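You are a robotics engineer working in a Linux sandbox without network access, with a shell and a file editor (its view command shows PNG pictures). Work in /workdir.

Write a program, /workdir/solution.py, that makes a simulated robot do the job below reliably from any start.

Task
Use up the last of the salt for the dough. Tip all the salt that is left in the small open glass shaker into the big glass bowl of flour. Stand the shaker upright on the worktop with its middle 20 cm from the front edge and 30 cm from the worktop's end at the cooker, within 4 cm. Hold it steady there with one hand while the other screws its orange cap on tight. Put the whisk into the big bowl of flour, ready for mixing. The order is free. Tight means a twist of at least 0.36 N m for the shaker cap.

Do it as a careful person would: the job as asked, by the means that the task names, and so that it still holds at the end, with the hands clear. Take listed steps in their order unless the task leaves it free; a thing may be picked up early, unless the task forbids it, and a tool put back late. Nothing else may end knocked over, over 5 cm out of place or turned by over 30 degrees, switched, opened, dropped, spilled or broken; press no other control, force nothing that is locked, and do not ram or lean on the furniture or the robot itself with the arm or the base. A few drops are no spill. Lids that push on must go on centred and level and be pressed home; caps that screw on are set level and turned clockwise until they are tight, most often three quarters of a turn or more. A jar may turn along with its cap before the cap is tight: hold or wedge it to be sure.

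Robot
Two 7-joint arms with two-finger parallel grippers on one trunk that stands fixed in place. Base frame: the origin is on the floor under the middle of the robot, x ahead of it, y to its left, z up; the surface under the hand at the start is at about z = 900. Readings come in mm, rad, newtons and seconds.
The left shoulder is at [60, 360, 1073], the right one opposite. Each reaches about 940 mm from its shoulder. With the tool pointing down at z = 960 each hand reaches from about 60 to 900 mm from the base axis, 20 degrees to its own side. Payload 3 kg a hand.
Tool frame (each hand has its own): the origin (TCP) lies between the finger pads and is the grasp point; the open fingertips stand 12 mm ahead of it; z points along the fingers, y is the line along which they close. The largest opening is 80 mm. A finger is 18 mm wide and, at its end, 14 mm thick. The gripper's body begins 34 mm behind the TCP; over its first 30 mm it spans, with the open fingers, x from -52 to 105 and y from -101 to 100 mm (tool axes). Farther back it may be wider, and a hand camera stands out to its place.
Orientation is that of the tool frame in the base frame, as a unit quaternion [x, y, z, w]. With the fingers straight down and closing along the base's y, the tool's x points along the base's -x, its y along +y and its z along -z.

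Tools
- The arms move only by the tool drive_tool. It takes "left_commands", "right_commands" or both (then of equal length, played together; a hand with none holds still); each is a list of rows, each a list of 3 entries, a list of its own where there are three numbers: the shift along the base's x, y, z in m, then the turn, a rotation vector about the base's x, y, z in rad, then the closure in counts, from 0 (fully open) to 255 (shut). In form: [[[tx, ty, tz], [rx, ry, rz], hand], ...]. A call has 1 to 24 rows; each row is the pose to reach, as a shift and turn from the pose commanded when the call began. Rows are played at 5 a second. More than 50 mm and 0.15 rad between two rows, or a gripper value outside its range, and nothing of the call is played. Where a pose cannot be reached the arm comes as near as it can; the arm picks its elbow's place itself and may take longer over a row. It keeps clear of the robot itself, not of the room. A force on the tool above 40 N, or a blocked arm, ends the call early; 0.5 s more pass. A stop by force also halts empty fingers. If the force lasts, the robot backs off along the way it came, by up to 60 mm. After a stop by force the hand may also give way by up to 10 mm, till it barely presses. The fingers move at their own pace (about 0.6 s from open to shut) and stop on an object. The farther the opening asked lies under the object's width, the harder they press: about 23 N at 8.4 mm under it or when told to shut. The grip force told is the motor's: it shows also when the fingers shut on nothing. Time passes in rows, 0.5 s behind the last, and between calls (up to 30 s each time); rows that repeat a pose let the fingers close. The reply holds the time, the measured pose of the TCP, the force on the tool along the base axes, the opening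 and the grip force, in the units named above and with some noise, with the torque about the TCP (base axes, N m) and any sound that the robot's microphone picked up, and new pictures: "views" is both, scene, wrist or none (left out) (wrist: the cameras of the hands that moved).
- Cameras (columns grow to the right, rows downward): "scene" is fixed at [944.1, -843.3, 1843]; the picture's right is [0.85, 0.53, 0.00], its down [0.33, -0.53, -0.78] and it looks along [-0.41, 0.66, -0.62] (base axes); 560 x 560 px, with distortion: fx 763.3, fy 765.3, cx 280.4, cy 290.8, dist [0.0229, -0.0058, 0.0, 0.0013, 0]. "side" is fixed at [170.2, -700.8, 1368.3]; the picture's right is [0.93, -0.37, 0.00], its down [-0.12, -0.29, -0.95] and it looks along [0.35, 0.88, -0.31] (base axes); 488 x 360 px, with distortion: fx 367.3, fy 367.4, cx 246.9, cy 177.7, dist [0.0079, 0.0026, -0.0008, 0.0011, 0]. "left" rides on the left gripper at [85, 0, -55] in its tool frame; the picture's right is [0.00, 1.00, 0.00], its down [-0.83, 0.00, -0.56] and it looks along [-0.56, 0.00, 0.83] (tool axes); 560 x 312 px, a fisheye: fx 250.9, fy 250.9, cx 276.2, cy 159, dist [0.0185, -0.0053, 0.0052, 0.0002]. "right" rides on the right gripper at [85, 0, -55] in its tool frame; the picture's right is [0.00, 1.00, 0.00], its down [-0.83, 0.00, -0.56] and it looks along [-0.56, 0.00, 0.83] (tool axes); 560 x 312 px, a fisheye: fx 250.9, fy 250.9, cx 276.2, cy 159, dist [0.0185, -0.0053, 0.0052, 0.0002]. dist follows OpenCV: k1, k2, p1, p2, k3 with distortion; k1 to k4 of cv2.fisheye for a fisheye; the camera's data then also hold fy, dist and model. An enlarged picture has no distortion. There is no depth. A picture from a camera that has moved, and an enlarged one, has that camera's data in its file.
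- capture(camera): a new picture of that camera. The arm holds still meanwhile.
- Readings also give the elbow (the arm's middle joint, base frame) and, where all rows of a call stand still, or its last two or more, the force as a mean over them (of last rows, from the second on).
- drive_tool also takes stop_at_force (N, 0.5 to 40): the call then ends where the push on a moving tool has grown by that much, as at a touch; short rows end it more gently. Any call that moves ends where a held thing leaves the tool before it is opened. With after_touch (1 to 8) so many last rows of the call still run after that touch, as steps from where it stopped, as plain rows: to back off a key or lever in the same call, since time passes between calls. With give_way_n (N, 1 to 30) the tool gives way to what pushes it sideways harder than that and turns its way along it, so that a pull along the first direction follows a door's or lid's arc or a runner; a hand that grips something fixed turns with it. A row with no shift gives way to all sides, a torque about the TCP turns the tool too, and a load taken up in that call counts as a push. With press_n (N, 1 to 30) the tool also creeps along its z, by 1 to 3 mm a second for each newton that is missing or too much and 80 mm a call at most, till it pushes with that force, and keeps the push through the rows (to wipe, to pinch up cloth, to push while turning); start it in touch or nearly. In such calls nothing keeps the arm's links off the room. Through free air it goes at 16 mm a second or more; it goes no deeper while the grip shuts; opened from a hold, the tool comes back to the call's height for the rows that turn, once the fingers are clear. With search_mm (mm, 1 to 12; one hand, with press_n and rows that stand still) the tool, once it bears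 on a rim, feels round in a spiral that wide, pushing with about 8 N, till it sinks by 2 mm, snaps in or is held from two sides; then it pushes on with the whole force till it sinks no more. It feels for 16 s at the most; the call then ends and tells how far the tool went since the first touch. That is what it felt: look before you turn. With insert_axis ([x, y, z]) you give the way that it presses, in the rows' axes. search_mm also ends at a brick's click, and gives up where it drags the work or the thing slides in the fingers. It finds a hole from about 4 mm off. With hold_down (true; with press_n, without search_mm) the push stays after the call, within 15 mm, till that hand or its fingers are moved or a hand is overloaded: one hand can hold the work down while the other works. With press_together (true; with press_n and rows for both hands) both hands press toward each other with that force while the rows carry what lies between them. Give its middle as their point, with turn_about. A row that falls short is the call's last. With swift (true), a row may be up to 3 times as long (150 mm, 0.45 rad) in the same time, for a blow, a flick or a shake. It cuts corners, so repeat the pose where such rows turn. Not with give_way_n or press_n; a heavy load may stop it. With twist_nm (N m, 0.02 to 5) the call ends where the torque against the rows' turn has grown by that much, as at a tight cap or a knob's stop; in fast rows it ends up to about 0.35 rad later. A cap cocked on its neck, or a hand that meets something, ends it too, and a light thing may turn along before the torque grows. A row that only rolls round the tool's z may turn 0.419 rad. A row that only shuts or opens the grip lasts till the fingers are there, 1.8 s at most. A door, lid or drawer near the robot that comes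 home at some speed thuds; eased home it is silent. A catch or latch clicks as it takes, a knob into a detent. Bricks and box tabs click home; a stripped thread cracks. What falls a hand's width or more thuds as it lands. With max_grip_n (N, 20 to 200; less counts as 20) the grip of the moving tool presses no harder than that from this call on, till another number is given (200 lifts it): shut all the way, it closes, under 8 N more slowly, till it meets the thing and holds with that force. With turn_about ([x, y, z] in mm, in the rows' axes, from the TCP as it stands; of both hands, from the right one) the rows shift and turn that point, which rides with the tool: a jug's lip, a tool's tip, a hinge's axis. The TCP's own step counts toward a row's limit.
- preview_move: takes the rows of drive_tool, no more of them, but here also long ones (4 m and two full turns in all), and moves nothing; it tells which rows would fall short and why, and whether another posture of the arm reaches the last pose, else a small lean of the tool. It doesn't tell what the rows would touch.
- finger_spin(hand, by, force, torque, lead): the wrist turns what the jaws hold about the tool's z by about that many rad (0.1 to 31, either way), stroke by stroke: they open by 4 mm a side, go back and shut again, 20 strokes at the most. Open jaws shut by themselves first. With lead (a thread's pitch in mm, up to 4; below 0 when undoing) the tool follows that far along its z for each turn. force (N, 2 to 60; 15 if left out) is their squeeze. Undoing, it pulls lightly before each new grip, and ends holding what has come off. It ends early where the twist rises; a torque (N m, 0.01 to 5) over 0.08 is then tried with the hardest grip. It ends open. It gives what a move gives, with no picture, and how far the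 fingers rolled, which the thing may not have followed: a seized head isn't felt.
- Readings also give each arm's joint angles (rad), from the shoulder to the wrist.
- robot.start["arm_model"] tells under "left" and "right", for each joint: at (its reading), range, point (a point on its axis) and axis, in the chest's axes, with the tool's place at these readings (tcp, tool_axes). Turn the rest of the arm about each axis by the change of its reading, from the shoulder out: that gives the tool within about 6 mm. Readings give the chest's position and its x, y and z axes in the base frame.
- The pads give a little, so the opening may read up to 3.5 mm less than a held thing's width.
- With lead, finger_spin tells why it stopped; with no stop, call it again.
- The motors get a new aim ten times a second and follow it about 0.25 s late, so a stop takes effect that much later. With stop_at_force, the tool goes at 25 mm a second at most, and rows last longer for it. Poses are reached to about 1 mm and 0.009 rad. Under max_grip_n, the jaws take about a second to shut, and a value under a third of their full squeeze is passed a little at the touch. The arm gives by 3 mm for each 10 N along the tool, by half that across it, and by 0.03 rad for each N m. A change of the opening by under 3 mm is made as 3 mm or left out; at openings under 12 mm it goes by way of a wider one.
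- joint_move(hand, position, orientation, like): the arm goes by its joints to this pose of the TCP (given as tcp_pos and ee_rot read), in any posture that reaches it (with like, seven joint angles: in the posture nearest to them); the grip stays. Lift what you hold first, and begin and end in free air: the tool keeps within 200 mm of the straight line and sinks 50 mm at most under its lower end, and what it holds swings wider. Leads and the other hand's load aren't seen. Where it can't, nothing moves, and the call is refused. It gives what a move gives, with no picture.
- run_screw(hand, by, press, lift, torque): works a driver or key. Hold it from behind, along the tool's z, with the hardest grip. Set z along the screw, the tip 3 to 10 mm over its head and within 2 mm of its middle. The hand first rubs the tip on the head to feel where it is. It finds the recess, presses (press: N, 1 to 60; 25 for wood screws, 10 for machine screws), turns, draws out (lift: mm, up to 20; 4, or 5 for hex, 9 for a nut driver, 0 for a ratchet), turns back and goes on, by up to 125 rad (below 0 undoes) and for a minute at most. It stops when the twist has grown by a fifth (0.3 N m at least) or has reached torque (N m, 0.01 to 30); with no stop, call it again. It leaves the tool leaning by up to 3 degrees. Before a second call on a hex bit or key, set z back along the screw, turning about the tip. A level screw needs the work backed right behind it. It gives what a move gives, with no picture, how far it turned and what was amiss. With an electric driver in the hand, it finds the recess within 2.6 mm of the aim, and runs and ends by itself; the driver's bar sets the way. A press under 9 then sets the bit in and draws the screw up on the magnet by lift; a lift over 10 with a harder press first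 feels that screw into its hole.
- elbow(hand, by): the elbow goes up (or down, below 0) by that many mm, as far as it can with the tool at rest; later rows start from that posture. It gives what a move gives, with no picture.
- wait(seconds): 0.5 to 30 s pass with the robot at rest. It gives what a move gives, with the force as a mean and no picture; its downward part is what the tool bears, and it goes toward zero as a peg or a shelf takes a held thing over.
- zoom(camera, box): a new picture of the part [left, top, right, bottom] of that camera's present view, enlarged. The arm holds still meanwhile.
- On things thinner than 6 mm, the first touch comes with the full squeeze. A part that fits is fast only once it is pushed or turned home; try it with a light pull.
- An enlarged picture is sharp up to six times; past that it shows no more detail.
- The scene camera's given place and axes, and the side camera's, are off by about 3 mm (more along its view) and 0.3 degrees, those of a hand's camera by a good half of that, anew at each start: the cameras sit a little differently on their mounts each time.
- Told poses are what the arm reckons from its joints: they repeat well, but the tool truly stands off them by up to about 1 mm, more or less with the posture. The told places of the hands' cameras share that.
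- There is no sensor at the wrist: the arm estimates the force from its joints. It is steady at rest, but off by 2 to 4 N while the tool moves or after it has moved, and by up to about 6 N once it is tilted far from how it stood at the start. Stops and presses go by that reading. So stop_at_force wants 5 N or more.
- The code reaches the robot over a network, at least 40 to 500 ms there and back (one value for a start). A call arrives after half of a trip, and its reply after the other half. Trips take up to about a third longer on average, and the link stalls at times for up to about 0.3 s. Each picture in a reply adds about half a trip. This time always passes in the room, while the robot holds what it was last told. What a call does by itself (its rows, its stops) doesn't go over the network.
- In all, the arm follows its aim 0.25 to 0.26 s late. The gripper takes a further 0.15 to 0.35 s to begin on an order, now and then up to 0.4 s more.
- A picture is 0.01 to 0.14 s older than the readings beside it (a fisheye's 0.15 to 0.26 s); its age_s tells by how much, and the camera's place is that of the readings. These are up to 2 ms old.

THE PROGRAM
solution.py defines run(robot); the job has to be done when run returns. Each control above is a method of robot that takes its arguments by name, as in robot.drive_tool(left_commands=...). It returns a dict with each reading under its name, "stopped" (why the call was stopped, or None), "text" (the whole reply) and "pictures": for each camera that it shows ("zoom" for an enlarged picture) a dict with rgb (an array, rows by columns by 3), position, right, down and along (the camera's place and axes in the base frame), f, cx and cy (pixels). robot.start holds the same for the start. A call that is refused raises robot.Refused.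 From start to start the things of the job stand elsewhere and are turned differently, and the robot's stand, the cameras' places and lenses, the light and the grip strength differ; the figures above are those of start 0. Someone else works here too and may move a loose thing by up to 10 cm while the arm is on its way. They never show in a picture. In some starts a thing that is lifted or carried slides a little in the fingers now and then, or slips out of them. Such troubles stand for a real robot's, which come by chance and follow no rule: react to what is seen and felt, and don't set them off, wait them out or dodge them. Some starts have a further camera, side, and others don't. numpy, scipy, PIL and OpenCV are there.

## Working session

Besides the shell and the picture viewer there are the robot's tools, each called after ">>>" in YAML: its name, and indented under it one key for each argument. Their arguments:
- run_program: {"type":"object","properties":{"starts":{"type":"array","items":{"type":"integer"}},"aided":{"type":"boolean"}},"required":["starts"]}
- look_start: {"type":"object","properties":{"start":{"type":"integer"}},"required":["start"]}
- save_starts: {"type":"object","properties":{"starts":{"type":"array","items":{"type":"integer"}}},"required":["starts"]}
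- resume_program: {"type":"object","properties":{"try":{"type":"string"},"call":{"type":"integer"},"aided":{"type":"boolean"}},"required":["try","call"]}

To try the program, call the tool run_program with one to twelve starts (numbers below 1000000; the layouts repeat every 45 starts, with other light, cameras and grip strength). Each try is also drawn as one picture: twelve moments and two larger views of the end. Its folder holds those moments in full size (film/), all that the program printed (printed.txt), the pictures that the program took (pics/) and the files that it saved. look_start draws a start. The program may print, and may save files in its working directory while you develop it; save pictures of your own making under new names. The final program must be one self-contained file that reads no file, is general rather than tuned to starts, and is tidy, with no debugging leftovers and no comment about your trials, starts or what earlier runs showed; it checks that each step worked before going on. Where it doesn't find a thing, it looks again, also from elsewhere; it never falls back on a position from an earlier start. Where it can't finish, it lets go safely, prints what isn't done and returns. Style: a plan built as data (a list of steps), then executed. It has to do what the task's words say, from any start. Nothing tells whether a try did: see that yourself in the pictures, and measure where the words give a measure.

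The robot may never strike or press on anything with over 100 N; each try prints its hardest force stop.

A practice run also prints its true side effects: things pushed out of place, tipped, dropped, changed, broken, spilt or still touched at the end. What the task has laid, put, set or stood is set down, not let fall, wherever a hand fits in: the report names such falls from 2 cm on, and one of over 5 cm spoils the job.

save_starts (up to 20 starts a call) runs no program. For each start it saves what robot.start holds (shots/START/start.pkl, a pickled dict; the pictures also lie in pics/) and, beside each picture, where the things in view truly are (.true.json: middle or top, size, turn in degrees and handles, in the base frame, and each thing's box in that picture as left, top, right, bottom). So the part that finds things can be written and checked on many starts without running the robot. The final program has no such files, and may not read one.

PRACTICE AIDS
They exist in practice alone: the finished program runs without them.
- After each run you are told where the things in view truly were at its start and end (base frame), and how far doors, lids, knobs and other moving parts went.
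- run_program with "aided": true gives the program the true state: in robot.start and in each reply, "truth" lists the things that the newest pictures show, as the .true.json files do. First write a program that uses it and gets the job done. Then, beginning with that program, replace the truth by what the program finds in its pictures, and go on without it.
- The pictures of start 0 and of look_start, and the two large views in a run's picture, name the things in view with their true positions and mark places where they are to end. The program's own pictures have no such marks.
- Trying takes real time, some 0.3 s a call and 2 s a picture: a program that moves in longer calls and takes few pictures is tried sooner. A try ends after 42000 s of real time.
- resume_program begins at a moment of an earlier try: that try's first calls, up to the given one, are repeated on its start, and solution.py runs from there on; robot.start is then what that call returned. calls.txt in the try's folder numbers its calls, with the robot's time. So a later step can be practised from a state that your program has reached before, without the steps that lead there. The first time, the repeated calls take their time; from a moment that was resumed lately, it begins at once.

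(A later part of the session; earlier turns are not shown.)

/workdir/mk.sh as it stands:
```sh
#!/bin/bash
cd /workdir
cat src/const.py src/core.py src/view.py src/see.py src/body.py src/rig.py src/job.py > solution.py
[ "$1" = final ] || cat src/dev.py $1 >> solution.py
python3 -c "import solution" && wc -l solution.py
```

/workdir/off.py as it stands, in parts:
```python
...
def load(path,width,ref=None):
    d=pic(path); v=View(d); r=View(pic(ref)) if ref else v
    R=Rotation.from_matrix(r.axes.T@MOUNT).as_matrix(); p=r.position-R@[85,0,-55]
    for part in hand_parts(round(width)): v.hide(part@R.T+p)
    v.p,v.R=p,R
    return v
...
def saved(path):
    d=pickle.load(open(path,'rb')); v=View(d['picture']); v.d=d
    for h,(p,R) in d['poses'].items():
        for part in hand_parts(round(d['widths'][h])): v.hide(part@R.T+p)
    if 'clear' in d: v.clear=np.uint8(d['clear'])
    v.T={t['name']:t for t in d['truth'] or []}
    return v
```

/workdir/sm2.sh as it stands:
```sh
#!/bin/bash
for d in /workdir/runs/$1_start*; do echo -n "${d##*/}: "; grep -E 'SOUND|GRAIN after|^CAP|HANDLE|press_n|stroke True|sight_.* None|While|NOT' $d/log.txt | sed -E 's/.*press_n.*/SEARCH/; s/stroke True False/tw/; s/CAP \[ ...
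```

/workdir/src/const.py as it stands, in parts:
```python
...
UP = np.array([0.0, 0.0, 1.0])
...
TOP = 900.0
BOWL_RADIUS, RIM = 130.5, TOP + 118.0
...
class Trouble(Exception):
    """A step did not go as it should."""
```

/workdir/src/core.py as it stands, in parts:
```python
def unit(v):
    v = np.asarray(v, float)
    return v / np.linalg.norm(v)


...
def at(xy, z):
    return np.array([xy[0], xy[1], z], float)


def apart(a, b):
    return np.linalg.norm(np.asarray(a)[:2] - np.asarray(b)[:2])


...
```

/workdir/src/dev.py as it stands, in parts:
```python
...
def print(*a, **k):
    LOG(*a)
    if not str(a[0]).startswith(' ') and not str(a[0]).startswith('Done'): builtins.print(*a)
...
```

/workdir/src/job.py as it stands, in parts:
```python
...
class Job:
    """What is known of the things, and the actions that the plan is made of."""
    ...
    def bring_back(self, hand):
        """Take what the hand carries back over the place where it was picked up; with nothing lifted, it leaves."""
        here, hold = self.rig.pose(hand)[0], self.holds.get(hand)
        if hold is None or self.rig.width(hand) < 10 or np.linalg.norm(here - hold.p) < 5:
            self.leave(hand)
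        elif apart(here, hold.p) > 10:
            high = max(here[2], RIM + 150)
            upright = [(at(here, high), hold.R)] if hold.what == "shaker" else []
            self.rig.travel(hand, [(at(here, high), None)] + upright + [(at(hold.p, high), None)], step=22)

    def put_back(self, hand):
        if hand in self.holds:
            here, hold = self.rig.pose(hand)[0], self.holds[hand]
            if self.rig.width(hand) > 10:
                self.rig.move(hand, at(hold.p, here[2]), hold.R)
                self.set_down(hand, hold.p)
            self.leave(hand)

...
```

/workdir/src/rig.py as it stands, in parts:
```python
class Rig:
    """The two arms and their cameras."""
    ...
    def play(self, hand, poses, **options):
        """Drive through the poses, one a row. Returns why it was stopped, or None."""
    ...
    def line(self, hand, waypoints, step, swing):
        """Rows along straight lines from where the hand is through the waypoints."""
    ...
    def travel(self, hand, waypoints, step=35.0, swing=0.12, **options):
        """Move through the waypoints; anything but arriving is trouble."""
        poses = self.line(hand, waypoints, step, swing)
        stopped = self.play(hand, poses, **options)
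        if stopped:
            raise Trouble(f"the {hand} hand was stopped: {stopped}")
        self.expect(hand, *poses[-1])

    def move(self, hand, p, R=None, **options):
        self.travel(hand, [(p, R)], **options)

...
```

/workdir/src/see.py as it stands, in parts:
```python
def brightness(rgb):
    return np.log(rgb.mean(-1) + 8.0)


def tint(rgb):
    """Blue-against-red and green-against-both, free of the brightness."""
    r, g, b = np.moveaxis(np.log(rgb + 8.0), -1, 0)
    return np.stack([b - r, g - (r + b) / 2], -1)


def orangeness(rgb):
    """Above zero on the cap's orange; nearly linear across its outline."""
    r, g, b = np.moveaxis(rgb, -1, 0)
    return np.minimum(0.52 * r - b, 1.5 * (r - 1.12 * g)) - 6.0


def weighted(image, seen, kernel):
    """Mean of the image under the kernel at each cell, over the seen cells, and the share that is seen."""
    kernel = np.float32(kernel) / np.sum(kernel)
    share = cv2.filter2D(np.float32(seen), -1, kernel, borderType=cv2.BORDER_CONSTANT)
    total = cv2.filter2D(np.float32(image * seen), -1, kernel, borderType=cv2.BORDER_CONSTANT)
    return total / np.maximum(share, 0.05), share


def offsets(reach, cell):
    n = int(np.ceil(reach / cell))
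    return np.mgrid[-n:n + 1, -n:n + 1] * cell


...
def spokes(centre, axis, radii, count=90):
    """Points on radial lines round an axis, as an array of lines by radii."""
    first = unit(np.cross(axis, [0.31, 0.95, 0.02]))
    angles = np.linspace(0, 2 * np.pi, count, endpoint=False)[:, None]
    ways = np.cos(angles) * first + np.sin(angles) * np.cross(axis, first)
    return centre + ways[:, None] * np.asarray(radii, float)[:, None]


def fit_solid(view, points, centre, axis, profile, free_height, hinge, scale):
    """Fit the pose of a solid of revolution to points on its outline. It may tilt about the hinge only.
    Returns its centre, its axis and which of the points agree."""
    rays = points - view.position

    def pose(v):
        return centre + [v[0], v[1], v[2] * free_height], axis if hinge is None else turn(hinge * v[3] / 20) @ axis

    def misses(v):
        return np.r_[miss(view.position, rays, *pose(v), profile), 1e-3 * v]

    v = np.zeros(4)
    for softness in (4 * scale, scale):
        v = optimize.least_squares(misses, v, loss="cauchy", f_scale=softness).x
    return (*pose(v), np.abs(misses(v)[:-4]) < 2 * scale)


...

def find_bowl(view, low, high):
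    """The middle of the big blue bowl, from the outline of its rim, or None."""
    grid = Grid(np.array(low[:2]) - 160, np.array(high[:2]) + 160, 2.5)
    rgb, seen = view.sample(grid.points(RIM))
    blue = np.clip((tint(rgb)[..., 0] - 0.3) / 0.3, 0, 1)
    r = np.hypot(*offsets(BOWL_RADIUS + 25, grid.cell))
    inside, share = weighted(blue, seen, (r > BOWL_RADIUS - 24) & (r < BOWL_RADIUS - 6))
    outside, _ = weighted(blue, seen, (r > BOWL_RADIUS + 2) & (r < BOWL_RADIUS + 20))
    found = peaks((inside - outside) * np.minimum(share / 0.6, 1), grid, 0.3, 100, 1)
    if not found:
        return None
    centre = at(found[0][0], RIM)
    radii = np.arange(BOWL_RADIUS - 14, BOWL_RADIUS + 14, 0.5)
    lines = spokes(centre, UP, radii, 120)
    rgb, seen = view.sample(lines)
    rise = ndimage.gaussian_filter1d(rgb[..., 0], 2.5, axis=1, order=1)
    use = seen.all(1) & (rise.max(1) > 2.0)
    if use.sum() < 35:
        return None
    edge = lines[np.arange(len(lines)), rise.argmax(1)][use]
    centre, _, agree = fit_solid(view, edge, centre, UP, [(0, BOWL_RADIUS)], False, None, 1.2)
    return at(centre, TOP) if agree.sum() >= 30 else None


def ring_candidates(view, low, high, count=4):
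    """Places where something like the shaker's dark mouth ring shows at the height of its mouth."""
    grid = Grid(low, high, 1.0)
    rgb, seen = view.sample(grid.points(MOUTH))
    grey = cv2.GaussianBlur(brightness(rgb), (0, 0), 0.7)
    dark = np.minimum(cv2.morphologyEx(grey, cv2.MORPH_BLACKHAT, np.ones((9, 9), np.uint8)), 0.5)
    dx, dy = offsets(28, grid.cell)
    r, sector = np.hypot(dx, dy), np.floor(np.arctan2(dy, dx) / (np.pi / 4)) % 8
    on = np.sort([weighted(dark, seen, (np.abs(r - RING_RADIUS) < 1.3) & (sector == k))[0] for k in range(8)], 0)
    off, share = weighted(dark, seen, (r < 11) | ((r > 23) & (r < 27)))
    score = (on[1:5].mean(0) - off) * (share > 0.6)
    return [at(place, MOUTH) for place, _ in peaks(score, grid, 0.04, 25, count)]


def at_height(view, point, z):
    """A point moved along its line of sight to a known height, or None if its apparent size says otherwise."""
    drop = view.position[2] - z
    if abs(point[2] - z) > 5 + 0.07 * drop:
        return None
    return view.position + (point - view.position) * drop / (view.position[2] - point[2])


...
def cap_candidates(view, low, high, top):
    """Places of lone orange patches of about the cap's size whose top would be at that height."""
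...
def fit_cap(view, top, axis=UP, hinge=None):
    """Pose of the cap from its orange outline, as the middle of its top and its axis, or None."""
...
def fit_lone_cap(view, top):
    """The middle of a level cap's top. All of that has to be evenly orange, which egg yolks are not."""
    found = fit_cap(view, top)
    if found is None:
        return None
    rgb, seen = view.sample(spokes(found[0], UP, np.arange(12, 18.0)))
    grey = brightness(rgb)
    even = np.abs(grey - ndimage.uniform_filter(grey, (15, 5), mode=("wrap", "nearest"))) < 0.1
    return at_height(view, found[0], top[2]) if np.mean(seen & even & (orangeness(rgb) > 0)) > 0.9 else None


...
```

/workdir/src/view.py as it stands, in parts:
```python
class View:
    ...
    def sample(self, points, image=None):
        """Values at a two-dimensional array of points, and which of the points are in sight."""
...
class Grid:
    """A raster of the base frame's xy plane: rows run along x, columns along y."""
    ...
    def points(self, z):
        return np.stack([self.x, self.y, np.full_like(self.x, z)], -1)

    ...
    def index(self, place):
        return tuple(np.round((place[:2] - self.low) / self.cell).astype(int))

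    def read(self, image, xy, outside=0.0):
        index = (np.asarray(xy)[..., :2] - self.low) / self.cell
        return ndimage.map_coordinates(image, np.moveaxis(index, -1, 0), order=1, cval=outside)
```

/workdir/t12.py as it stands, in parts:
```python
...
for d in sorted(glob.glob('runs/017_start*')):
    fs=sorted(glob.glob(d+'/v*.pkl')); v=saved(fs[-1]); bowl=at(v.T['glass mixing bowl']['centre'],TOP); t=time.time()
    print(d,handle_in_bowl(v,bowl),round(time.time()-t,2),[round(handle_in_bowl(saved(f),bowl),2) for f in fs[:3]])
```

View /tmp/m.png

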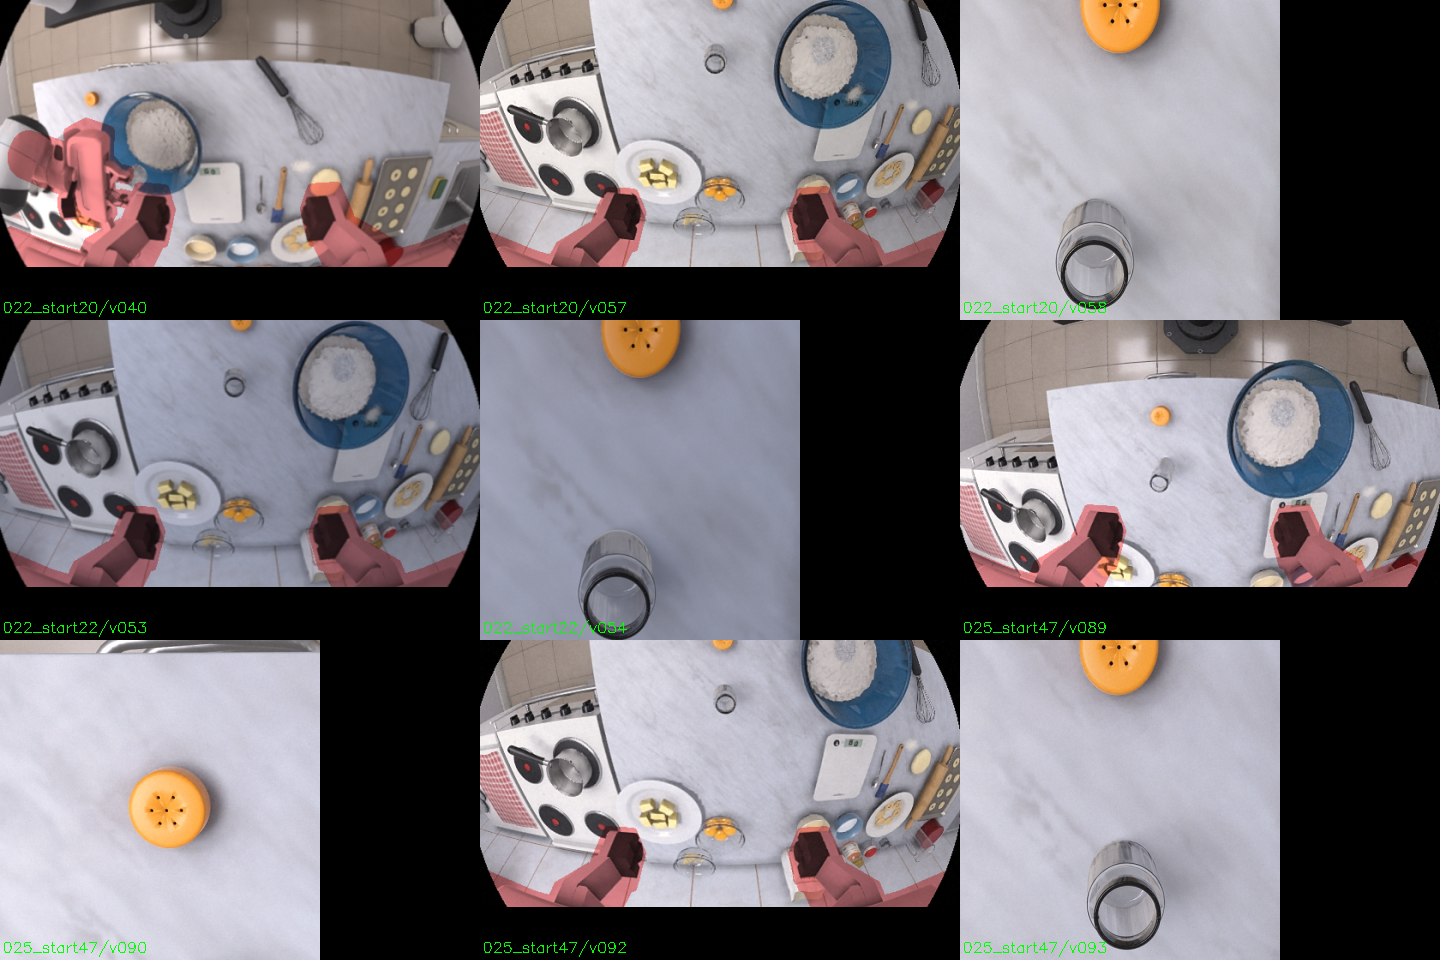

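```bash
cd /workdir && cat > /tmp/a.py <<'E'
exec(open('/workdir/off.py').read())
for n in (90,96):
    v=saved(f'/workdir/runs/025_start47/v{n:03d}.pkl'); g=np.array([480,-100,921.5])
    c=cap_candidates(v,g-55,g+55,921.5); print(c)
    f=fit_cap(v,c[0] if c else g); print(f)
    if f:
        rgb, seen = v.sample(spokes(f[0], UP, np.arange(12, 18.0))); grey = brightness(rgb)
        even = np.abs(grey - ndimage.uniform_filter(grey, (15, 5), mode=("wrap", "nearest"))) < 0.1
        print(seen.mean(),even.mean(),(orangeness(rgb)>0).mean(),np.percentile(rgb.reshape(-1,3),[5,50,95],axis=0),np.percentile(orangeness(rgb),[5,50,95]))
import inspect
src=open('/workdir/src/see.py').read(); a=src.index('def find_bowl'); b=src.index('def ring_candidates')
exec(src[a:b].replace("    if not found:","    print('peak',found)\n    if not found:").replace("    if use.sum() < 35:","    print('use',use.sum(),seen.all(1).sum())\n    if use.sum() < 35:").replace("    return at(centre, TOP) if","    print('agree',agree.sum())\n    return at(centre, TOP) if"))
for f in ('022_start20/v040','022_start20/v042','025_start47/v052','025_start47/v275'):
    v=saved(f'/workdir/runs/{f}.pkl'); c=np.array([400,-400,900.]); print(f,find_bowl(v,c,c+[500,1000,0]),v.T.get('glass mixing bowl',{}).get('centre'))
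E
python3 /tmp/a.py
```

```text
[array([480.5, -96.5, 921.5])]
(array([479.73, -99.19, 917.52]), array([0., 0., 1.]))
1.0 1.0 0.6481481481481481 [[252.22 179.64  84.4 ]
 [254.54 194.31 115.78]
 [255.   212.98 151.28]] [-25.06  10.34  42.16]
[array([479. , -98. , 921.5])]
(array([479.24, -98.  , 914.92]), array([0., 0., 1.]))
1.0 1.0 1.0 [[251.94 172.52  60.48]
 [254.54 178.44  68.99]
 [255.   187.26  87.38]] [38.94 57.06 65.61]
peak [(array([567.5, 147.5]), 0.3015338182449341)]
use 37 83
agree 30
022_start20/v040 [590.99 119.23 900.  ] [590.0, 120.0, 959.0]
peak [(array([567.5, 147.5]), 0.3030664622783661)]
use 38 84
agree 30
022_start20/v042 [590.68 119.78 900.  ] [590.0, 120.0, 959.0]
peak [(array([502.5, 110. ]), 0.32717835903167725)]
use 58 118
agree 15
025_start47/v052 None [494.0, 160.0, 959.0]
peak [(array([500. , 127.5]), 0.37457340955734253)]
use 32 52
025_start47/v275 None [494.0, 160.0, 959.0]
```

```bash
cd /workdir && cat > /tmp/a.py <<'E'
exec(open('/workdir/off.py').read())
ims=[];im2=[]
for f,c in (('022_start20/v040',(590,120)),('025_start47/v052',(494,160)),('025_start47/v275',(494,160)),('025_start47/v007',(494,160))):
    v=saved(f'/workdir/runs/{f}.pkl'); c=np.array(c)
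    g=Grid(c-180,c+180,1.0); rgb,seen=v.sample(g.points(RIM)); t=tint(rgb)[...,0]; rgb[~seen]*=[1,.7,.7]
    ims.append(np.uint8(rgb)); im2.append(np.uint8(np.repeat(np.clip(t*200,0,255)[...,None],3,-1)))
Image.fromarray(np.vstack([np.hstack(ims),np.hstack(im2)])).save('/tmp/m.png')
E
ls runs/025_start47/v00*; python3 /tmp/a.py
```

```text
runs/025_start47/v005.pkl
runs/025_start47/v007.pkl
runs/025_start47/v009.pkl
```

View /tmp/m.png

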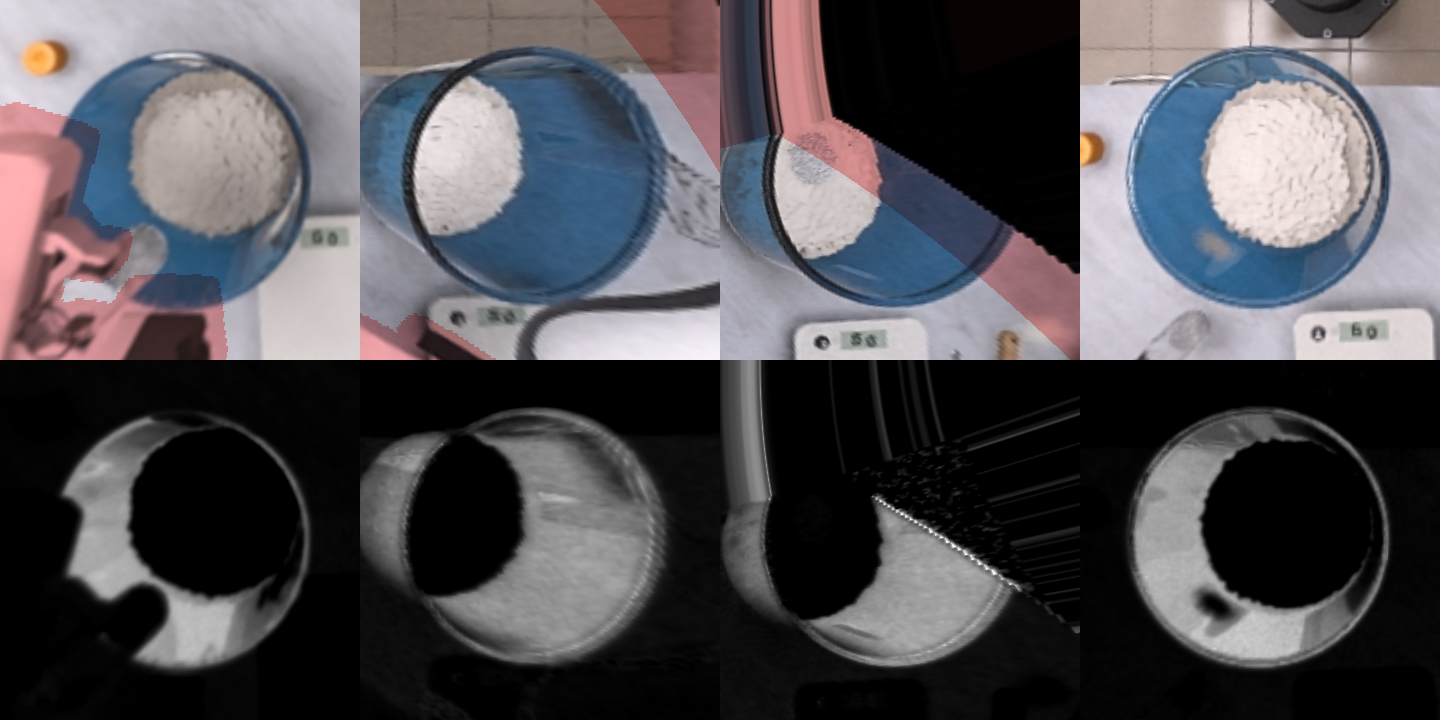

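```bash
cd /workdir && cp src/see.py /tmp/see_old.py && python3 - <<'E'
s=open('src/see.py').read()
a=s.index('    blue = np.clip((tint(rgb)[..., 0] - 0.3)'); b=s.index('    if not found:\n        return None\n    centre = at(found')
s=s[:a]+'''    dx, dy = offsets(BOWL_RADIUS + 5, grid.cell)
    r = np.hypot(dx, dy) + 1e-9
    ring = np.abs(r - BOWL_RADIUS) < 2
    slopes = [ndimage.gaussian_filter(np.log(rgb[..., 0] + 8), 1.0, order=order) for order in ((1, 0), (0, 1))]
    votes = sum(cv2.filter2D(slope * seen / (np.hypot(*slopes) + 0.05), -1, ring * way / r / ring.sum(),
                             borderType=cv2.BORDER_CONSTANT) for slope, way in zip(slopes, (dx, dy)))
    blue, _ = weighted(tint(rgb)[..., 0] > 0.4, seen, r < BOWL_RADIUS)
    found = peaks(votes * (blue > 0.2), grid, 0.2, 100, 1)
'''+s[b:]
s=s.replace("radii = np.arange(BOWL_RADIUS - 14, BOWL_RADIUS + 14, 0.5)","radii = np.arange(BOWL_RADIUS - 9, BOWL_RADIUS + 9, 0.5)")
s=s.replace('''    return at_height(view, found[0], top[2]) if np.mean(seen & even & (orangeness(rgb) > 0)) > 0.9 else None''','''    return at_height(view, found[0], top[2]) if np.mean(seen & even & (tint(rgb)[..., 0] < -0.3)) > 0.9 else None''')
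open('src/see.py','w').write(s)
E
cat > /tmp/b.py <<'E'
exec(open('/workdir/off.py').read())
new=find_bowl
src=open('/tmp/see_old.py').read(); a=src.index('def find_bowl'); b=src.index('def ring_candidates'); exec(src[a:b]); old=find_bowl
_pk=peaks; last=[0]
def peaks(*a):
    r=_pk(*a); last[0]=a[0].max(); return r
import multiprocessing as mp
def one(f):
    d=pickle.load(open(f,'rb'))
    if d['picture'].get('model')!='fisheye' or d['picture']['position'][2]<1300: return None
    v=saved(f); L=open(os.path.dirname(f)+'/log.txt').read()
    m=re.findall(r'TRUE glass mixing bowl \(\[(.*?)\]',L)
    if not m: return None
    t=np.array(eval(m[0])); c=np.array([350,-500,900.])
    o=old(v,c,c+[550,1100,0]); n=new(v,c,c+[550,1100,0])
    sh=v.sample(spokes(at(t,RIM),UP,[BOWL_RADIUS]))[1].mean()
    return f[14:],round(sh,2),-1 if o is None else apart(o,t),-1 if n is None else apart(n,t),last[0],v.position
fs=sorted(glob.glob('/workdir/runs/02[2-5]_start*/v*.pkl')+glob.glob('/workdir/runs/01[79]_start*/v*.pkl'))
with mp.Pool(4) as P: R=[r for r in P.map(one,fs) if r]
print(len(R))
for lo,hi in ((0,.3),(.3,.5),(.5,.7),(.7,1.01)):
    S=[r for r in R if lo<=r[1]<hi]
    if not S: continue
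    for k,name in ((2,'old'),(3,'new')):
        e=np.array([r[k] for r in S]); print((lo,hi),len(S),name,'miss',(e<0).sum(),'err',np.percentile(e[e>=0],[50,95,100]) if (e>=0).any() else '')
    print('   votes',np.percentile([r[4] for r in S],[0,5,50,100]))
for r in R:
    if r[3]>9 or (r[3]<0 and r[1]>.5): print(r)
E
nproc; time python3 /tmp/b.py
```

```text
2
343
(0.3, 0.5) 1 old miss 1 err 
(0.3, 0.5) 1 new miss 0 err [8.3 8.3 8.3]
   votes [0.34 0.34 0.34 0.34]
(0.5, 0.7) 26 old miss 0 err [5.56 8.06 8.73]
(0.5, 0.7) 26 new miss 0 err [5.62 7.91 8.75]
   votes [0.35 0.42 0.49 0.56]
(0.7, 1.01) 316 old miss 1 err [ 4.75  9.51 12.45]
(0.7, 1.01) 316 new miss 0 err [ 4.71  9.42 12.62]
   votes [0.49 0.63 0.76 0.86]
('017_start1/v005.pkl', np.float64(0.9), np.float64(10.426595027076898), np.float64(10.44882240075051), np.float32(0.7120687), array([ 430.2, -200.4, 1449. ]))
('017_start1/v009.pkl', np.float64(0.9), np.float64(9.753510633704158), np.float64(9.752062222453558), np.float32(0.7256491), array([ 429.9, -199.8, 1448.8]))
('017_start1/v053.pkl', np.float64(0.9), np.float64(10.285230388983416), np.float64(10.2831050979763), np.float32(0.7124476), array([ 430.7, -200. , 1449.1]))
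('019_start10/v009.pkl', np.float64(1.0), np.float64(11.618757520611354), np.float64(11.677778995144463), np.float32(0.7330349), array([ 551.2, -290.2, 1322.8]))
('019_start10/v053.pkl', np.float64(1.0), np.float64(11.558709525849084), np.float64(11.686413731725445), np.float32(0.72998947), array([ 551.5, -289.9, 1323.4]))
('019_start10/v160.pkl', np.float64(1.0), np.float64(3.7049350446170757), np.float64(9.13843286653728), np.float32(0.7654416), array([ 461.5,  -39.1, 1362.7]))
('019_start10/v164.pkl', np.float64(1.0), np.float64(11.511437820861484), np.float64(11.66705374498376), np.float32(0.74880105), array([ 551.2, -289.9, 1322.8]))
('019_start10/v166.pkl', np.float64(0.78), np.float64(10.467654332702757), np.float64(10.399345086963168), np.float32(0.63062024), array([ 331.6, -280.1, 1448.2]))
('019_start16/v149.pkl', np.float64(1.0), np.float64(9.0013184170811), np.float64(9.024872898504839), np.float32(0.76977754), array([ 491.8,  501.2, 1375.8]))
('022_start17/v142.pkl', np.float64(0.97), np.float64(9.456409737784066), np.float64(9.352481829901047), np.float32(0.8069578), array([ 332.1, -280.3, 1449.2]))
('022_start18/v005.pkl', np.float64(0.91), np.float64(9.625363709477597), np.float64(9.614977373152556), np.float32(0.75799227), array([ 430.1, -200.7, 1447.8]))
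('022_start18/v141.pkl', np.float64(0.76), np.float64(10.233035154796491), np.float64(10.258679243942279), np.float32(0.61430097), array([ 331.5, -280.6, 1448.3]))
('022_start19/v005.pkl', np.float64(1.0), np.float64(12.446727900796109), np.float64(12.621573817141824), np.float32(0.71691847), array([ 430.6, -199.6, 1449.2]))
('022_start19/v145.pkl', np.float64(1.0), np.float64(11.403586444101338), np.float64(11.476248240000086), np.float32(0.7267449), array([ 331.4, -279.2, 1448.9]))
('022_start21/v149.pkl', np.float64(1.0), np.float64(9.454169193818775), np.float64(9.684949845694188), np.float32(0.7776053), array([ 411.2,  331. , 1451. ]))
('022_start25/v005.pkl', np.float64(1.0), np.float64(9.947351519679058), np.float64(9.793508235097447), np.float32(0.81582767), array([ 431. , -200.4, 1448.9]))
('022_start25/v140.pkl', np.float64(1.0), np.float64(10.802218502767435), np.float64(11.052027241122127), np.float32(0.8108957), array([ 332.6, -279.6, 1448.5]))
('022_start26/v137.pkl', np.float64(0.87), np.float64(8.898856654138182), np.float64(9.042926021634898), np.float32(0.7183924), array([ 331.6, -280. , 1449.6]))
('023_start29/v009.pkl', np.float64(0.88), np.float64(9.648947203364305), np.float64(9.695030874175487), np.float32(0.6930196), array([ 495.2, -108.8, 1372.3]))
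('023_start29/v175.pkl', np.float64(0.77), np.float64(10.88652692401379), np.float64(10.855183340559773), np.float32(0.63114357), array([ 331.3, -279.3, 1449. ]))
('025_start55/v202.pkl', np.float64(1.0), np.float64(9.380890691231539), np.float64(9.259443152801506), np.float32(0.77969337), array([ 351.5,  480.9, 1426.3]))
('025_start55/v203.pkl', np.float64(1.0), np.float64(9.646146778539565), np.float64(9.246203901320492), np.float32(0.7796193), array([ 351.5,  480.9, 1426.3]))
real	0m28.776s
user	0m45.493s
sys	0m6.987s
```

```bash
cd /workdir && cat > /tmp/b2.py <<'E'
exec(open('/workdir/off.py').read())
import multiprocessing as mp
def one(f):
    d=pickle.load(open(f,'rb'))
    if d['picture'].get('model')!='fisheye' or d['picture']['position'][2]<1300: return None
    v=saved(f); L=open(os.path.dirname(f)+'/log.txt').read()
    m=re.findall(r'TRUE glass mixing bowl \(\[(.*?)\]',L)
    if not m: return None
    t=np.array(eval(m[0])); c=np.array([350,-500,900.]); n=find_bowl(v,c,c+[550,1100,0])
    a=unit(at(t-v.position,0)); e=at(n-t,0)
    return apart(t,v.position)/(v.position[2]-RIM), e@a, e@np.cross(UP,a), v.position[1]>t[1], e[0], e[1]
fs=sorted(glob.glob('/workdir/runs/02[2-3]_start*/v*.pkl')+glob.glob('/workdir/runs/01[79]_start*/v*.pkl'))
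with mp.Pool(2) as P: R=np.array([r for r in P.map(one,fs) if r],float)
for side in (0,1):
  for lo,hi in ((0,.4),(.4,.6),(.6,.8),(.8,1),(1,2)):
    S=R[(R[:,0]>=lo)&(R[:,0]<hi)&(R[:,3]==side)]
    if len(S): print('left' if side else 'right',lo,hi,len(S),S[:,[1,2,4,5]].mean(0),S[:,[1,2]].std(0))
E
python3 /tmp/b2.py
```

```text
right 0 0.4 1 [-5.09 -1.29 -1.93 -4.89] [0. 0.]
right 0.4 0.6 42 [-3.94  1.49 -2.75 -3.23] [1.58 2.37]
right 0.6 0.8 64 [-5.09  1.34 -3.23 -4.31] [2.06 2.76]
right 0.8 1 13 [-6.73  0.67 -3.26 -5.74] [2.62 1.52]
right 1 2 25 [-7.13  1.37 -2.62 -6.53] [2.28 2.57]
left 0 0.4 3 [ 1.95  0.89  1.83 -0.89] [0.73 0.97]
left 0.4 0.6 26 [-2.97 -1.93 -2.82  1.87] [2.48 2.5 ]
left 0.6 0.8 84 [-2.34 -1.59 -2.43  1.42] [2.48 1.98]
left 0.8 1 15 [-1.3  -1.89 -2.3   0.25] [2.04 2.87]
left 1 2 24 [-1.86  0.   -0.33  1.74] [2.59 2.33]
```

```bash
cd /workdir && cat > src/e22.py <<'E'


# fault injection in the middle of each carry, to try letting go
import inspect
_once = set()
def _inject(name):
    if name not in _once:
        _once.add(name); raise Trouble('injected ' + name)
def _caller(): return inspect.stack()[2].function
_sd = Job.set_down
def _set_down(self, hand, p):
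    if _caller() == 'bring_shaker': _inject('bring')
    _sd(self, hand, p)
Job.set_down = _set_down
_c2 = Rig.call
def _call2(self, name, **k):
    r = _c2(self, name, **k)
    if name == 'wait': _inject('tipped')
    return r
Rig.call = _call2
_fe = Rig.feel
def _feel(self, *a, **k):
    c = _caller()
    if c == 'lay_whisk': _inject('lay')
    if c == 'set_cap': _inject('rim')
    return _fe(self, *a, **k)
Rig.feel = _feel
_co = Job.close_on; _n = [0]
def _close(self, hand, what, width, force=200):
    _co(self, hand, what, width, force)
    if force == 25:
        _n[0] += 1
        if _n[0] == 3: _inject('screw')
Job.close_on = _close
E
./mk.sh src/e22.py
```

```text
1446 solution.py
```

>>> run_program:
  starts: [50,60]
  aided: true

```text
start 50: the program ran to its end; ended at 628 s after 308 calls; force stops 0; side effects: none; picture: runs/026_start50/film.png
truly, at the start (base frame, mm): salt shaker middle [684.0, -260.0, 949.0], turned 152.0 degrees; glass mixing bowl middle [590.0, 20.0, 959.0], turned -90.0 degrees; worktop front top [525.0, 250.0, 900.0], turned -90.0 degrees; whisk middle [500.0, 396.0, 922.0], turned -160.0 degrees; shaker cap middle [480.0, -200.0, 911.0], turned -90.0 degrees; kitchen scale tare button middle [702.0, 95.0, 919.0], slid to -0.0 (shut 0.0, open 2.0)
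truly, at the end (base frame, mm): salt shaker middle [602.0, -210.0, 949.0], turned 143.0 degrees; glass mixing bowl middle [590.0, 20.0, 959.0], turned -90.0 degrees; worktop front top [525.0, 250.0, 900.0], turned -90.0 degrees; whisk middle [597.0, 41.0, 991.0], turned -110.0 degrees; shaker cap middle [602.0, -210.0, 991.0], turned -175.0 degrees
truly, parts that move: kitchen scale tare button slides from 0 (shut) to 2 (open) mm: -0 at the start, -0 to -0 on the way, -0 at the end; top baking unit drawer slides from 0 (shut) to 475 (open) mm: 0 at the start, 0 to 0 on the way, 0 at the end; second baking unit drawer slides from 0 (shut) to 475 (open) mm: 0 at the start, 0 to 0 on the way, 0 at the end; cooker front left knob turns from 180 (shut) to 0 (open) degrees: 180 at the start, 180 to 180 on the way, 180 at the end; right baking cupboard door turns from 0 (shut) to 108 (open) degrees: 0 at the start, 0 to 0 on the way, 0 at the end
While trying to tip the salt into the bowl: injected bring.
While trying to tip the salt into the bowl: injected tipped.
While trying to stand the shaker in its place and screw its cap on: injected rim.
While trying to stand the shaker in its place and screw its cap on: injected screw.
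While trying to put the whisk into the bowl: injected lay.

start 60: the program ran to its end; ended at 121 s after 73 calls; force stops 0; side effects: salt shaker is still touched; picture: runs/026_start60/film.png
truly, at the start (base frame, mm): salt shaker middle [869.0, -104.0, 949.0], turned -173.0 degrees; glass mixing bowl middle [590.0, 70.0, 959.0], turned -90.0 degrees; worktop front top [525.0, 300.0, 900.0], turned -90.0 degrees; whisk middle [520.0, 361.0, 922.0], turned 91.0 degrees; shaker cap middle [480.0, -150.0, 911.0], turned -90.0 degrees
truly, at the end (base frame, mm): salt shaker middle [846.0, -117.0, 1140.0], turned 180.0 degrees; glass mixing bowl middle [590.0, 70.0, 959.0], turned -90.0 degrees; worktop front top [525.0, 300.0, 900.0], turned -90.0 degrees; whisk middle [520.0, 361.0, 922.0], turned 91.0 degrees; egg yolk middle [984.0, -137.0, 912.0]; yolk bowl middle [1012.0, -152.0, 933.0], turned -20.0 degrees; egg yolk middle [989.0, -173.0, 912.0]; egg yolk middle [1018.0, -121.0, 912.0]; butter chunk middle [912.0, -306.0, 921.0]; egg yolk middle [1025.0, -181.0, 912.0]; egg yolk middle [1043.0, -149.0, 912.0]; butter chunk middle [965.0, -295.0, 922.0]; butter chunk middle [947.0, -341.0, 917.0]; butter plate middle [950.0, -341.0, 912.0], turned -90.0 degrees; butter chunk middle [907.0, -367.0, 920.0]; butter chunk middle [985.0, -338.0, 917.0]
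truly, parts that move: kitchen scale tare button slides from 0 (shut) to 2 (open) mm: -0 at the start, -0 to -0 on the way, -0 at the end; top baking unit drawer slides from 0 (shut) to 475 (open) mm: 0 at the start, 0 to 0 on the way, 0 at the end; second baking unit drawer slides from 0 (shut) to 475 (open) mm: 0 at the start, 0 to 0 on the way, 0 at the end
While trying to tip the salt into the bowl: the shaker has slipped in the fingers.
While trying to tip the salt into the bowl: injected bring.
While letting go: the right hand did not reach its pose.
While letting go: the right hand did not reach its pose.
While trying to tip the salt into the bowl: a hand is not free.
While letting go: the right hand did not reach its pose.
While letting go: the right hand did not reach its pose.
While trying to tip the salt into the bowl: a hand is not free.
While letting go: the right hand did not reach its pose.
While letting go: the right hand did not reach its pose.
While trying to tip the salt into the bowl: a hand is not free.
While letting go: the right hand did not reach its pose.
While letting go: the right hand did not reach its pose.
While trying to put the whisk into the bowl: a hand is not free.
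While letting go: the right hand did not reach its pose.
While letting go: the right hand did not reach its pose.
While trying to put the whisk into the bowl: a hand is not free.
While letting go: the right hand did not reach its pose.
While letting go: the right hand did not reach its pose.
While trying to put the whisk into the bowl: a hand is not free.
While letting go: the right hand did not reach its pose.
While letting go: the right hand did not reach its pose.
While trying to put the whisk into the bowl: a hand is not free.
While letting go: the right hand did not reach its pose.
While letting go: the right hand did not reach its pose.
While trying to put the whisk into the bowl: a hand is not free.
While letting go: the right hand did not reach its pose.
While letting go: the right hand did not reach its pose.
NOT done: tip the salt into the bowl.
NOT done: stand the shaker in its place and screw its cap on.
NOT done: put the whisk into the bowl.
```

```bash
cd /workdir; ./sm2.sh 026 | cut -c1-400; sed -n 14,95p runs/026_start60/log.txt | cut -c1-210
```

```text
026_start50: !! injected bring.;!! injected tipped.;gr 0.71;dz -1.4 tilt 0.0;dz 0.0 tilt 0.9;!! injected rim.;dz -1.2 tilt 0.0;dz -0.1 tilt 1.6;!! injected screw.;tw 0.84;!! injected lay.;HANDLE 0.96;
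026_start60: !! the shaker has slipped in the fingers.;!! injected bring.;While letting go: the right hand did not reach its pose.;While letting go: the right hand did not reach its pose.;!! a hand is not free.;While letting go: the right hand did not reach its pose.;While letting go: the right hand did not reach its pose.;!! a hand is not free.;While letting go: the right hand did not reach its p
    -> sight_bowl [589.   69.8 900. ]
== bring_shaker
  [8] t9.3 drive_tool right n8 [579.3, -110.1, 1320.1] F[0.4, -0.6, 0.8] w79.9 
  [9] tNone capture right
  [10] tNone zoom right
    -> sight_shaker Sighting(point=array([ 866.2, -106.2,  998. ]), azimuth=0.0)
  [11] tNone capture left
    -> sight_bowl [589.2  69.7 900. ]
    -> choose shaker right [ 866.2 -106.2  974.8] [15. 70.] [ 0.3  0.6  0.   1.  -0.   1.2 -3.1] room 90
  [12] t20.0 joint_move right n0 [800.0, -124.1, 1210.3] F[0.4, -0.1, -0.1] w79.9 
  [13] t21.3 drive_tool right n3 [800.0, -124.4, 1209.7] F[1.5, 0.0, -0.6] w79.9 
  [14] t23.0 drive_tool right n5 [866.3, -105.8, 1104.8] F[0.6, 0.5, -0.1] w79.9 
  [15] tNone zoom right
    -> sight_shaker Sighting(point=array([ 870.3, -103.7,  998. ]), azimuth=0.0)
  [16] t24.9 drive_tool right n4 [870.8, -103.5, 1030.1] F[-0.7, 0.4, -1.2] w79.9 
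  [17] tNone zoom right
    -> sight_shaker Sighting(point=array([ 871.9, -103.4,  998. ]), azimuth=0.0)
  [18] t26.9 drive_tool right n3 [870.7, -103.4, 1030.2] F[-0.7, 0.3, -1.0] w70.1 
  [19] t30.2 drive_tool right n13 [871.9, -103.5, 974.6] F[0.0, 0.0, 0.6] w70.1 stop_at_force=7
  [20] t32.1 drive_tool right n3 [872.0, -103.6, 974.9] F[0.1, -0.3, -0.5] w43.0 
  [21] tNone capture left
    -> sight_bowl [588.6  69.8 900. ]
    -> carry [ 599.4 -168.2  974.9] [44.7 70. ] room 40
  [22] t34.5 drive_tool right n4 [871.5, -104.1, 1014.2] F[0.4, -0.7, -2.1] w33.8 
While trying to tip the salt into the bowl: the shaker has slipped in the fingers.
  [23] t35.9 drive_tool left n3 [479.7, 330.0, 1374.8] F[0.1, -0.3, -0.1] w79.9 
  [24] t37.0 drive_tool right n2 [872.4, -102.7, 1014.6] F[0.5, -0.3, -2.5] w33.8 
  [25] t38.4 drive_tool right n9 [872.5, -103.4, 1011.3] F[1.8, 0.5, 0.0] w33.8 stop_at_force=5 STOP stopped in row 3 (right hand): the force on the tool changed by as much as was asked; the commanded pose now 
  [26] t39.6 drive_tool right n8 [871.8, -103.7, 1011.3] F[1.8, 0.3, -0.5] w33.8 stop_at_force=5 STOP stopped in row 3 (right hand): the force on the tool changed by as much as was asked; the commanded pose now
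  [27] t41.5 drive_tool right n3 [871.8, -103.7, 1011.3] F[1.6, 0.7, -0.4] w69.8 
  [28] t43.8 drive_tool right n8 [805.9, -120.3, 1210.7] F[0.9, 0.5, -0.9] w69.8 
  [29] t48.7 joint_move right n0 [429.7, -400.3, 1350.1] F[1.7, 0.5, -1.0] w69.8 
== bring_shaker
  [30] t50.7 drive_tool right n6 [600.2, -289.8, 1290.0] F[0.1, -0.2, -0.4] w69.8 
  [31] tNone capture right
        TRUE salt shaker ([870.0, -106.0, 949.0], 0, 180.0)
  [32] tNone zoom right
    -> sight_shaker Sighting(point=array([ 866.4, -110.1,  998. ]), azimuth=0.0)
  [33] tNone capture left
    -> sight_bowl [589.6  69.8 900. ]
    -> choose shaker right [ 866.4 -110.1  974.8] [15. 70.] [ 0.3  0.6  0.   1.  -0.   1.2 -3.1] room 92
  [34] t60.9 joint_move right n0 [800.2, -127.6, 1210.0] F[0.3, 0.8, -0.2] w69.8 
  [35] t62.8 drive_tool right n3 [800.2, -127.7, 1210.0] F[0.3, 0.8, -0.2] w79.7 
  [36] t64.5 drive_tool right n5 [866.6, -110.0, 1104.5] F[0.2, 0.6, -1.1] w79.7 
  [37] tNone zoom right
    -> sight_shaker Sighting(point=array([ 871.1, -105.7,  998. ]), azimuth=0.0)
  [38] t66.4 drive_tool right n4 [871.1, -106.2, 1029.4] F[0.6, 0.3, -0.6] w79.7 
  [39] tNone zoom right
    -> sight_shaker Sighting(point=array([ 872.3, -105.2,  998. ]), azimuth=0.0)
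  [40] t68.2 drive_tool right n3 [871.0, -106.2, 1029.8] F[0.4, 0.6, -0.3] w69.8 
  [41] t71.5 drive_tool right n13 [872.6, -105.2, 974.8] F[1.3, -1.3, -0.4] w69.8 stop_at_force=7
  [42] t73.4 drive_tool right n3 [872.5, -105.3, 974.3] F[0.2, 0.3, -0.2] w42.0 
  [43] tNone capture left
    -> sight_bowl [588.5  70.  900. ]
    -> carry [ 599.4 -168.2  974.3] [45.2 69.9] room 40
  [44] t75.3 drive_tool right n4 [872.2, -104.8, 1015.1] F[0.6, -0.1, -2.8] w42.0 
  [45] t79.9 drive_tool right n19 [599.5, -168.1, 1014.2] F[2.3, -0.6, -2.9] w42.0 
While trying to tip the salt into the bowl: injected bring.
  [46] t81.2 drive_tool left n3 [479.7, 330.0, 1374.8] F[0.0, -0.2, -1.5] w79.9 
  [47] t87.5 drive_tool right n24 [845.2, -111.7, 1168.0] F[-0.4, -0.8, -1.7] w42.0 
  [48] t89.1 drive_tool right n2 [845.2, -111.6, 1167.8] F[-0.7, -0.8, -1.3] w42.0 
While letting go: the right hand did not reach its pose.
  [49] t90.3 drive_tool right n2 [845.7, -111.4, 1167.3] F[-0.3, 1.1, -1.3] w42.0 
While letting go: the right hand did not reach its pose.
While trying to tip the salt into the bowl: a hand is not free.
  [50] t91.6 drive_tool left n3 [479.7, 330.0, 1374.8] F[-0.4, -0.4, -1.5] w79.9 
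  [51] t93.0 drive_tool right n5 [845.8, -111.6, 1167.6] F[0.3, -0.5, -2.6] w42.0 
While letting go: the right hand did not reach its pose.
  [52] t94.1 drive_tool right n2 [845.8, -111.6, 1167.3] F[0.6, 0.0, -1.7] w42.0 
While letting go: the right hand did not reach its pose.
While trying to tip the salt into the bowl: a hand is not free.
  [53] t95.4 drive_tool left n3 [479.6, 330.0, 1374.8] F[-0.5, 0.1, -2.2] w79.9 
  [54] t96.9 drive_tool right n5 [846.7, -112.9, 1167.9] F[-0.1, -0.8, -2.0] w42.0 
While letting go: the right hand did not reach its pose.
  [55] t97.9 drive_tool right n2 [846.6, -112.5, 1167.4] F[-0.2, -1.7, -2.0] w42.0 
While letting go: the right hand did not reach its pose.
While trying to tip the salt into the bowl: a hand is not free.
  [56] t99.2 drive_tool left n3 [479.7, 330.0, 1374.8] F[0.4, -0.5, -0.8] w79.9 
  [57] t100.6 drive_tool right n5 [847.1, -112.8, 1167.8] F[-0.2, -0.5, -2.0] w42.0 
While letting go: the right hand did not reach its pose.
  [58] t101.7 drive_tool right n2 [847.1, -112.9, 1167.0] F[0.4, -0.9, -2.3] w42.0 
While letting go: the right hand did not reach its pose.
```

```bash
cd /workdir && python3 - <<'E'
s=open('src/job.py').read()
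s=s.replace("""            self.rig.travel(hand, [(at(here, high), None)] + upright + [(at(hold.p, high), None)], step=22)
""","""            way = [(at(here, high), None)] + upright + [(at(hold.p, high), None)]
            self.rig.play(hand, self.rig.line(hand, way, 22, 0.1))
""")
s=s.replace("""                self.rig.move(hand, at(hold.p, here[2]), hold.R)
""","""                self.rig.move(hand, at(hold.p, min(here[2], RIM + 70)), hold.R, step=22)
""")
open('src/job.py','w').write(s)
E
./mk.sh src/e22.py
```

```text
1447 solution.py
```

>>> run_program:
  starts: [60]
  aided: true

```text
start 60: the program ran to its end; ended at 664 s after 318 calls; force stops 0; side effects: none; picture: runs/027_start60/film.png
truly, at the start (base frame, mm): salt shaker middle [869.0, -104.0, 949.0], turned -173.0 degrees; glass mixing bowl middle [590.0, 70.0, 959.0], turned -90.0 degrees; worktop front top [525.0, 300.0, 900.0], turned -90.0 degrees; whisk middle [520.0, 361.0, 922.0], turned 91.0 degrees; shaker cap middle [480.0, -150.0, 911.0], turned -90.0 degrees
truly, at the end (base frame, mm): salt shaker middle [603.0, -173.0, 949.0], turned -169.0 degrees; glass mixing bowl middle [590.0, 70.0, 959.0], turned -90.0 degrees; worktop front top [525.0, 300.0, 900.0], turned -90.0 degrees; whisk middle [598.0, 91.0, 992.0], turned -110.0 degrees; kitchen scale tare button middle [702.0, 145.0, 919.0], slid to -0.0 (shut 0.0, open 2.0)
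truly, parts that move: top baking unit drawer slides from 0 (shut) to 475 (open) mm: 0 at the start, 0 to 0 on the way, 0 at the end; kitchen scale tare button slides from 0 (shut) to 2 (open) mm: -0 at the start, -0 to -0 on the way, -0 at the end; second baking unit drawer slides from 0 (shut) to 475 (open) mm: 0 at the start, 0 to 0 on the way, 0 at the end; cooker front left knob turns from 180 (shut) to 0 (open) degrees: 180 at the start, 180 to 180 on the way, 180 at the end; right baking cupboard door turns from 0 (shut) to 108 (open) degrees: 0 at the start, 0 to 0 on the way, 0 at the end
While trying to tip the salt into the bowl: injected bring.
While trying to tip the salt into the bowl: the right hand was stopped: stopped in row 5 (right hand): the held thing left the tool; the commanded pose is now the measured one.
While trying to tip the salt into the bowl: injected tipped.
While trying to stand the shaker in its place and screw its cap on: injected rim.
While trying to stand the shaker in its place and screw its cap on: injected screw.
While trying to put the whisk into the bowl: injected lay.
```

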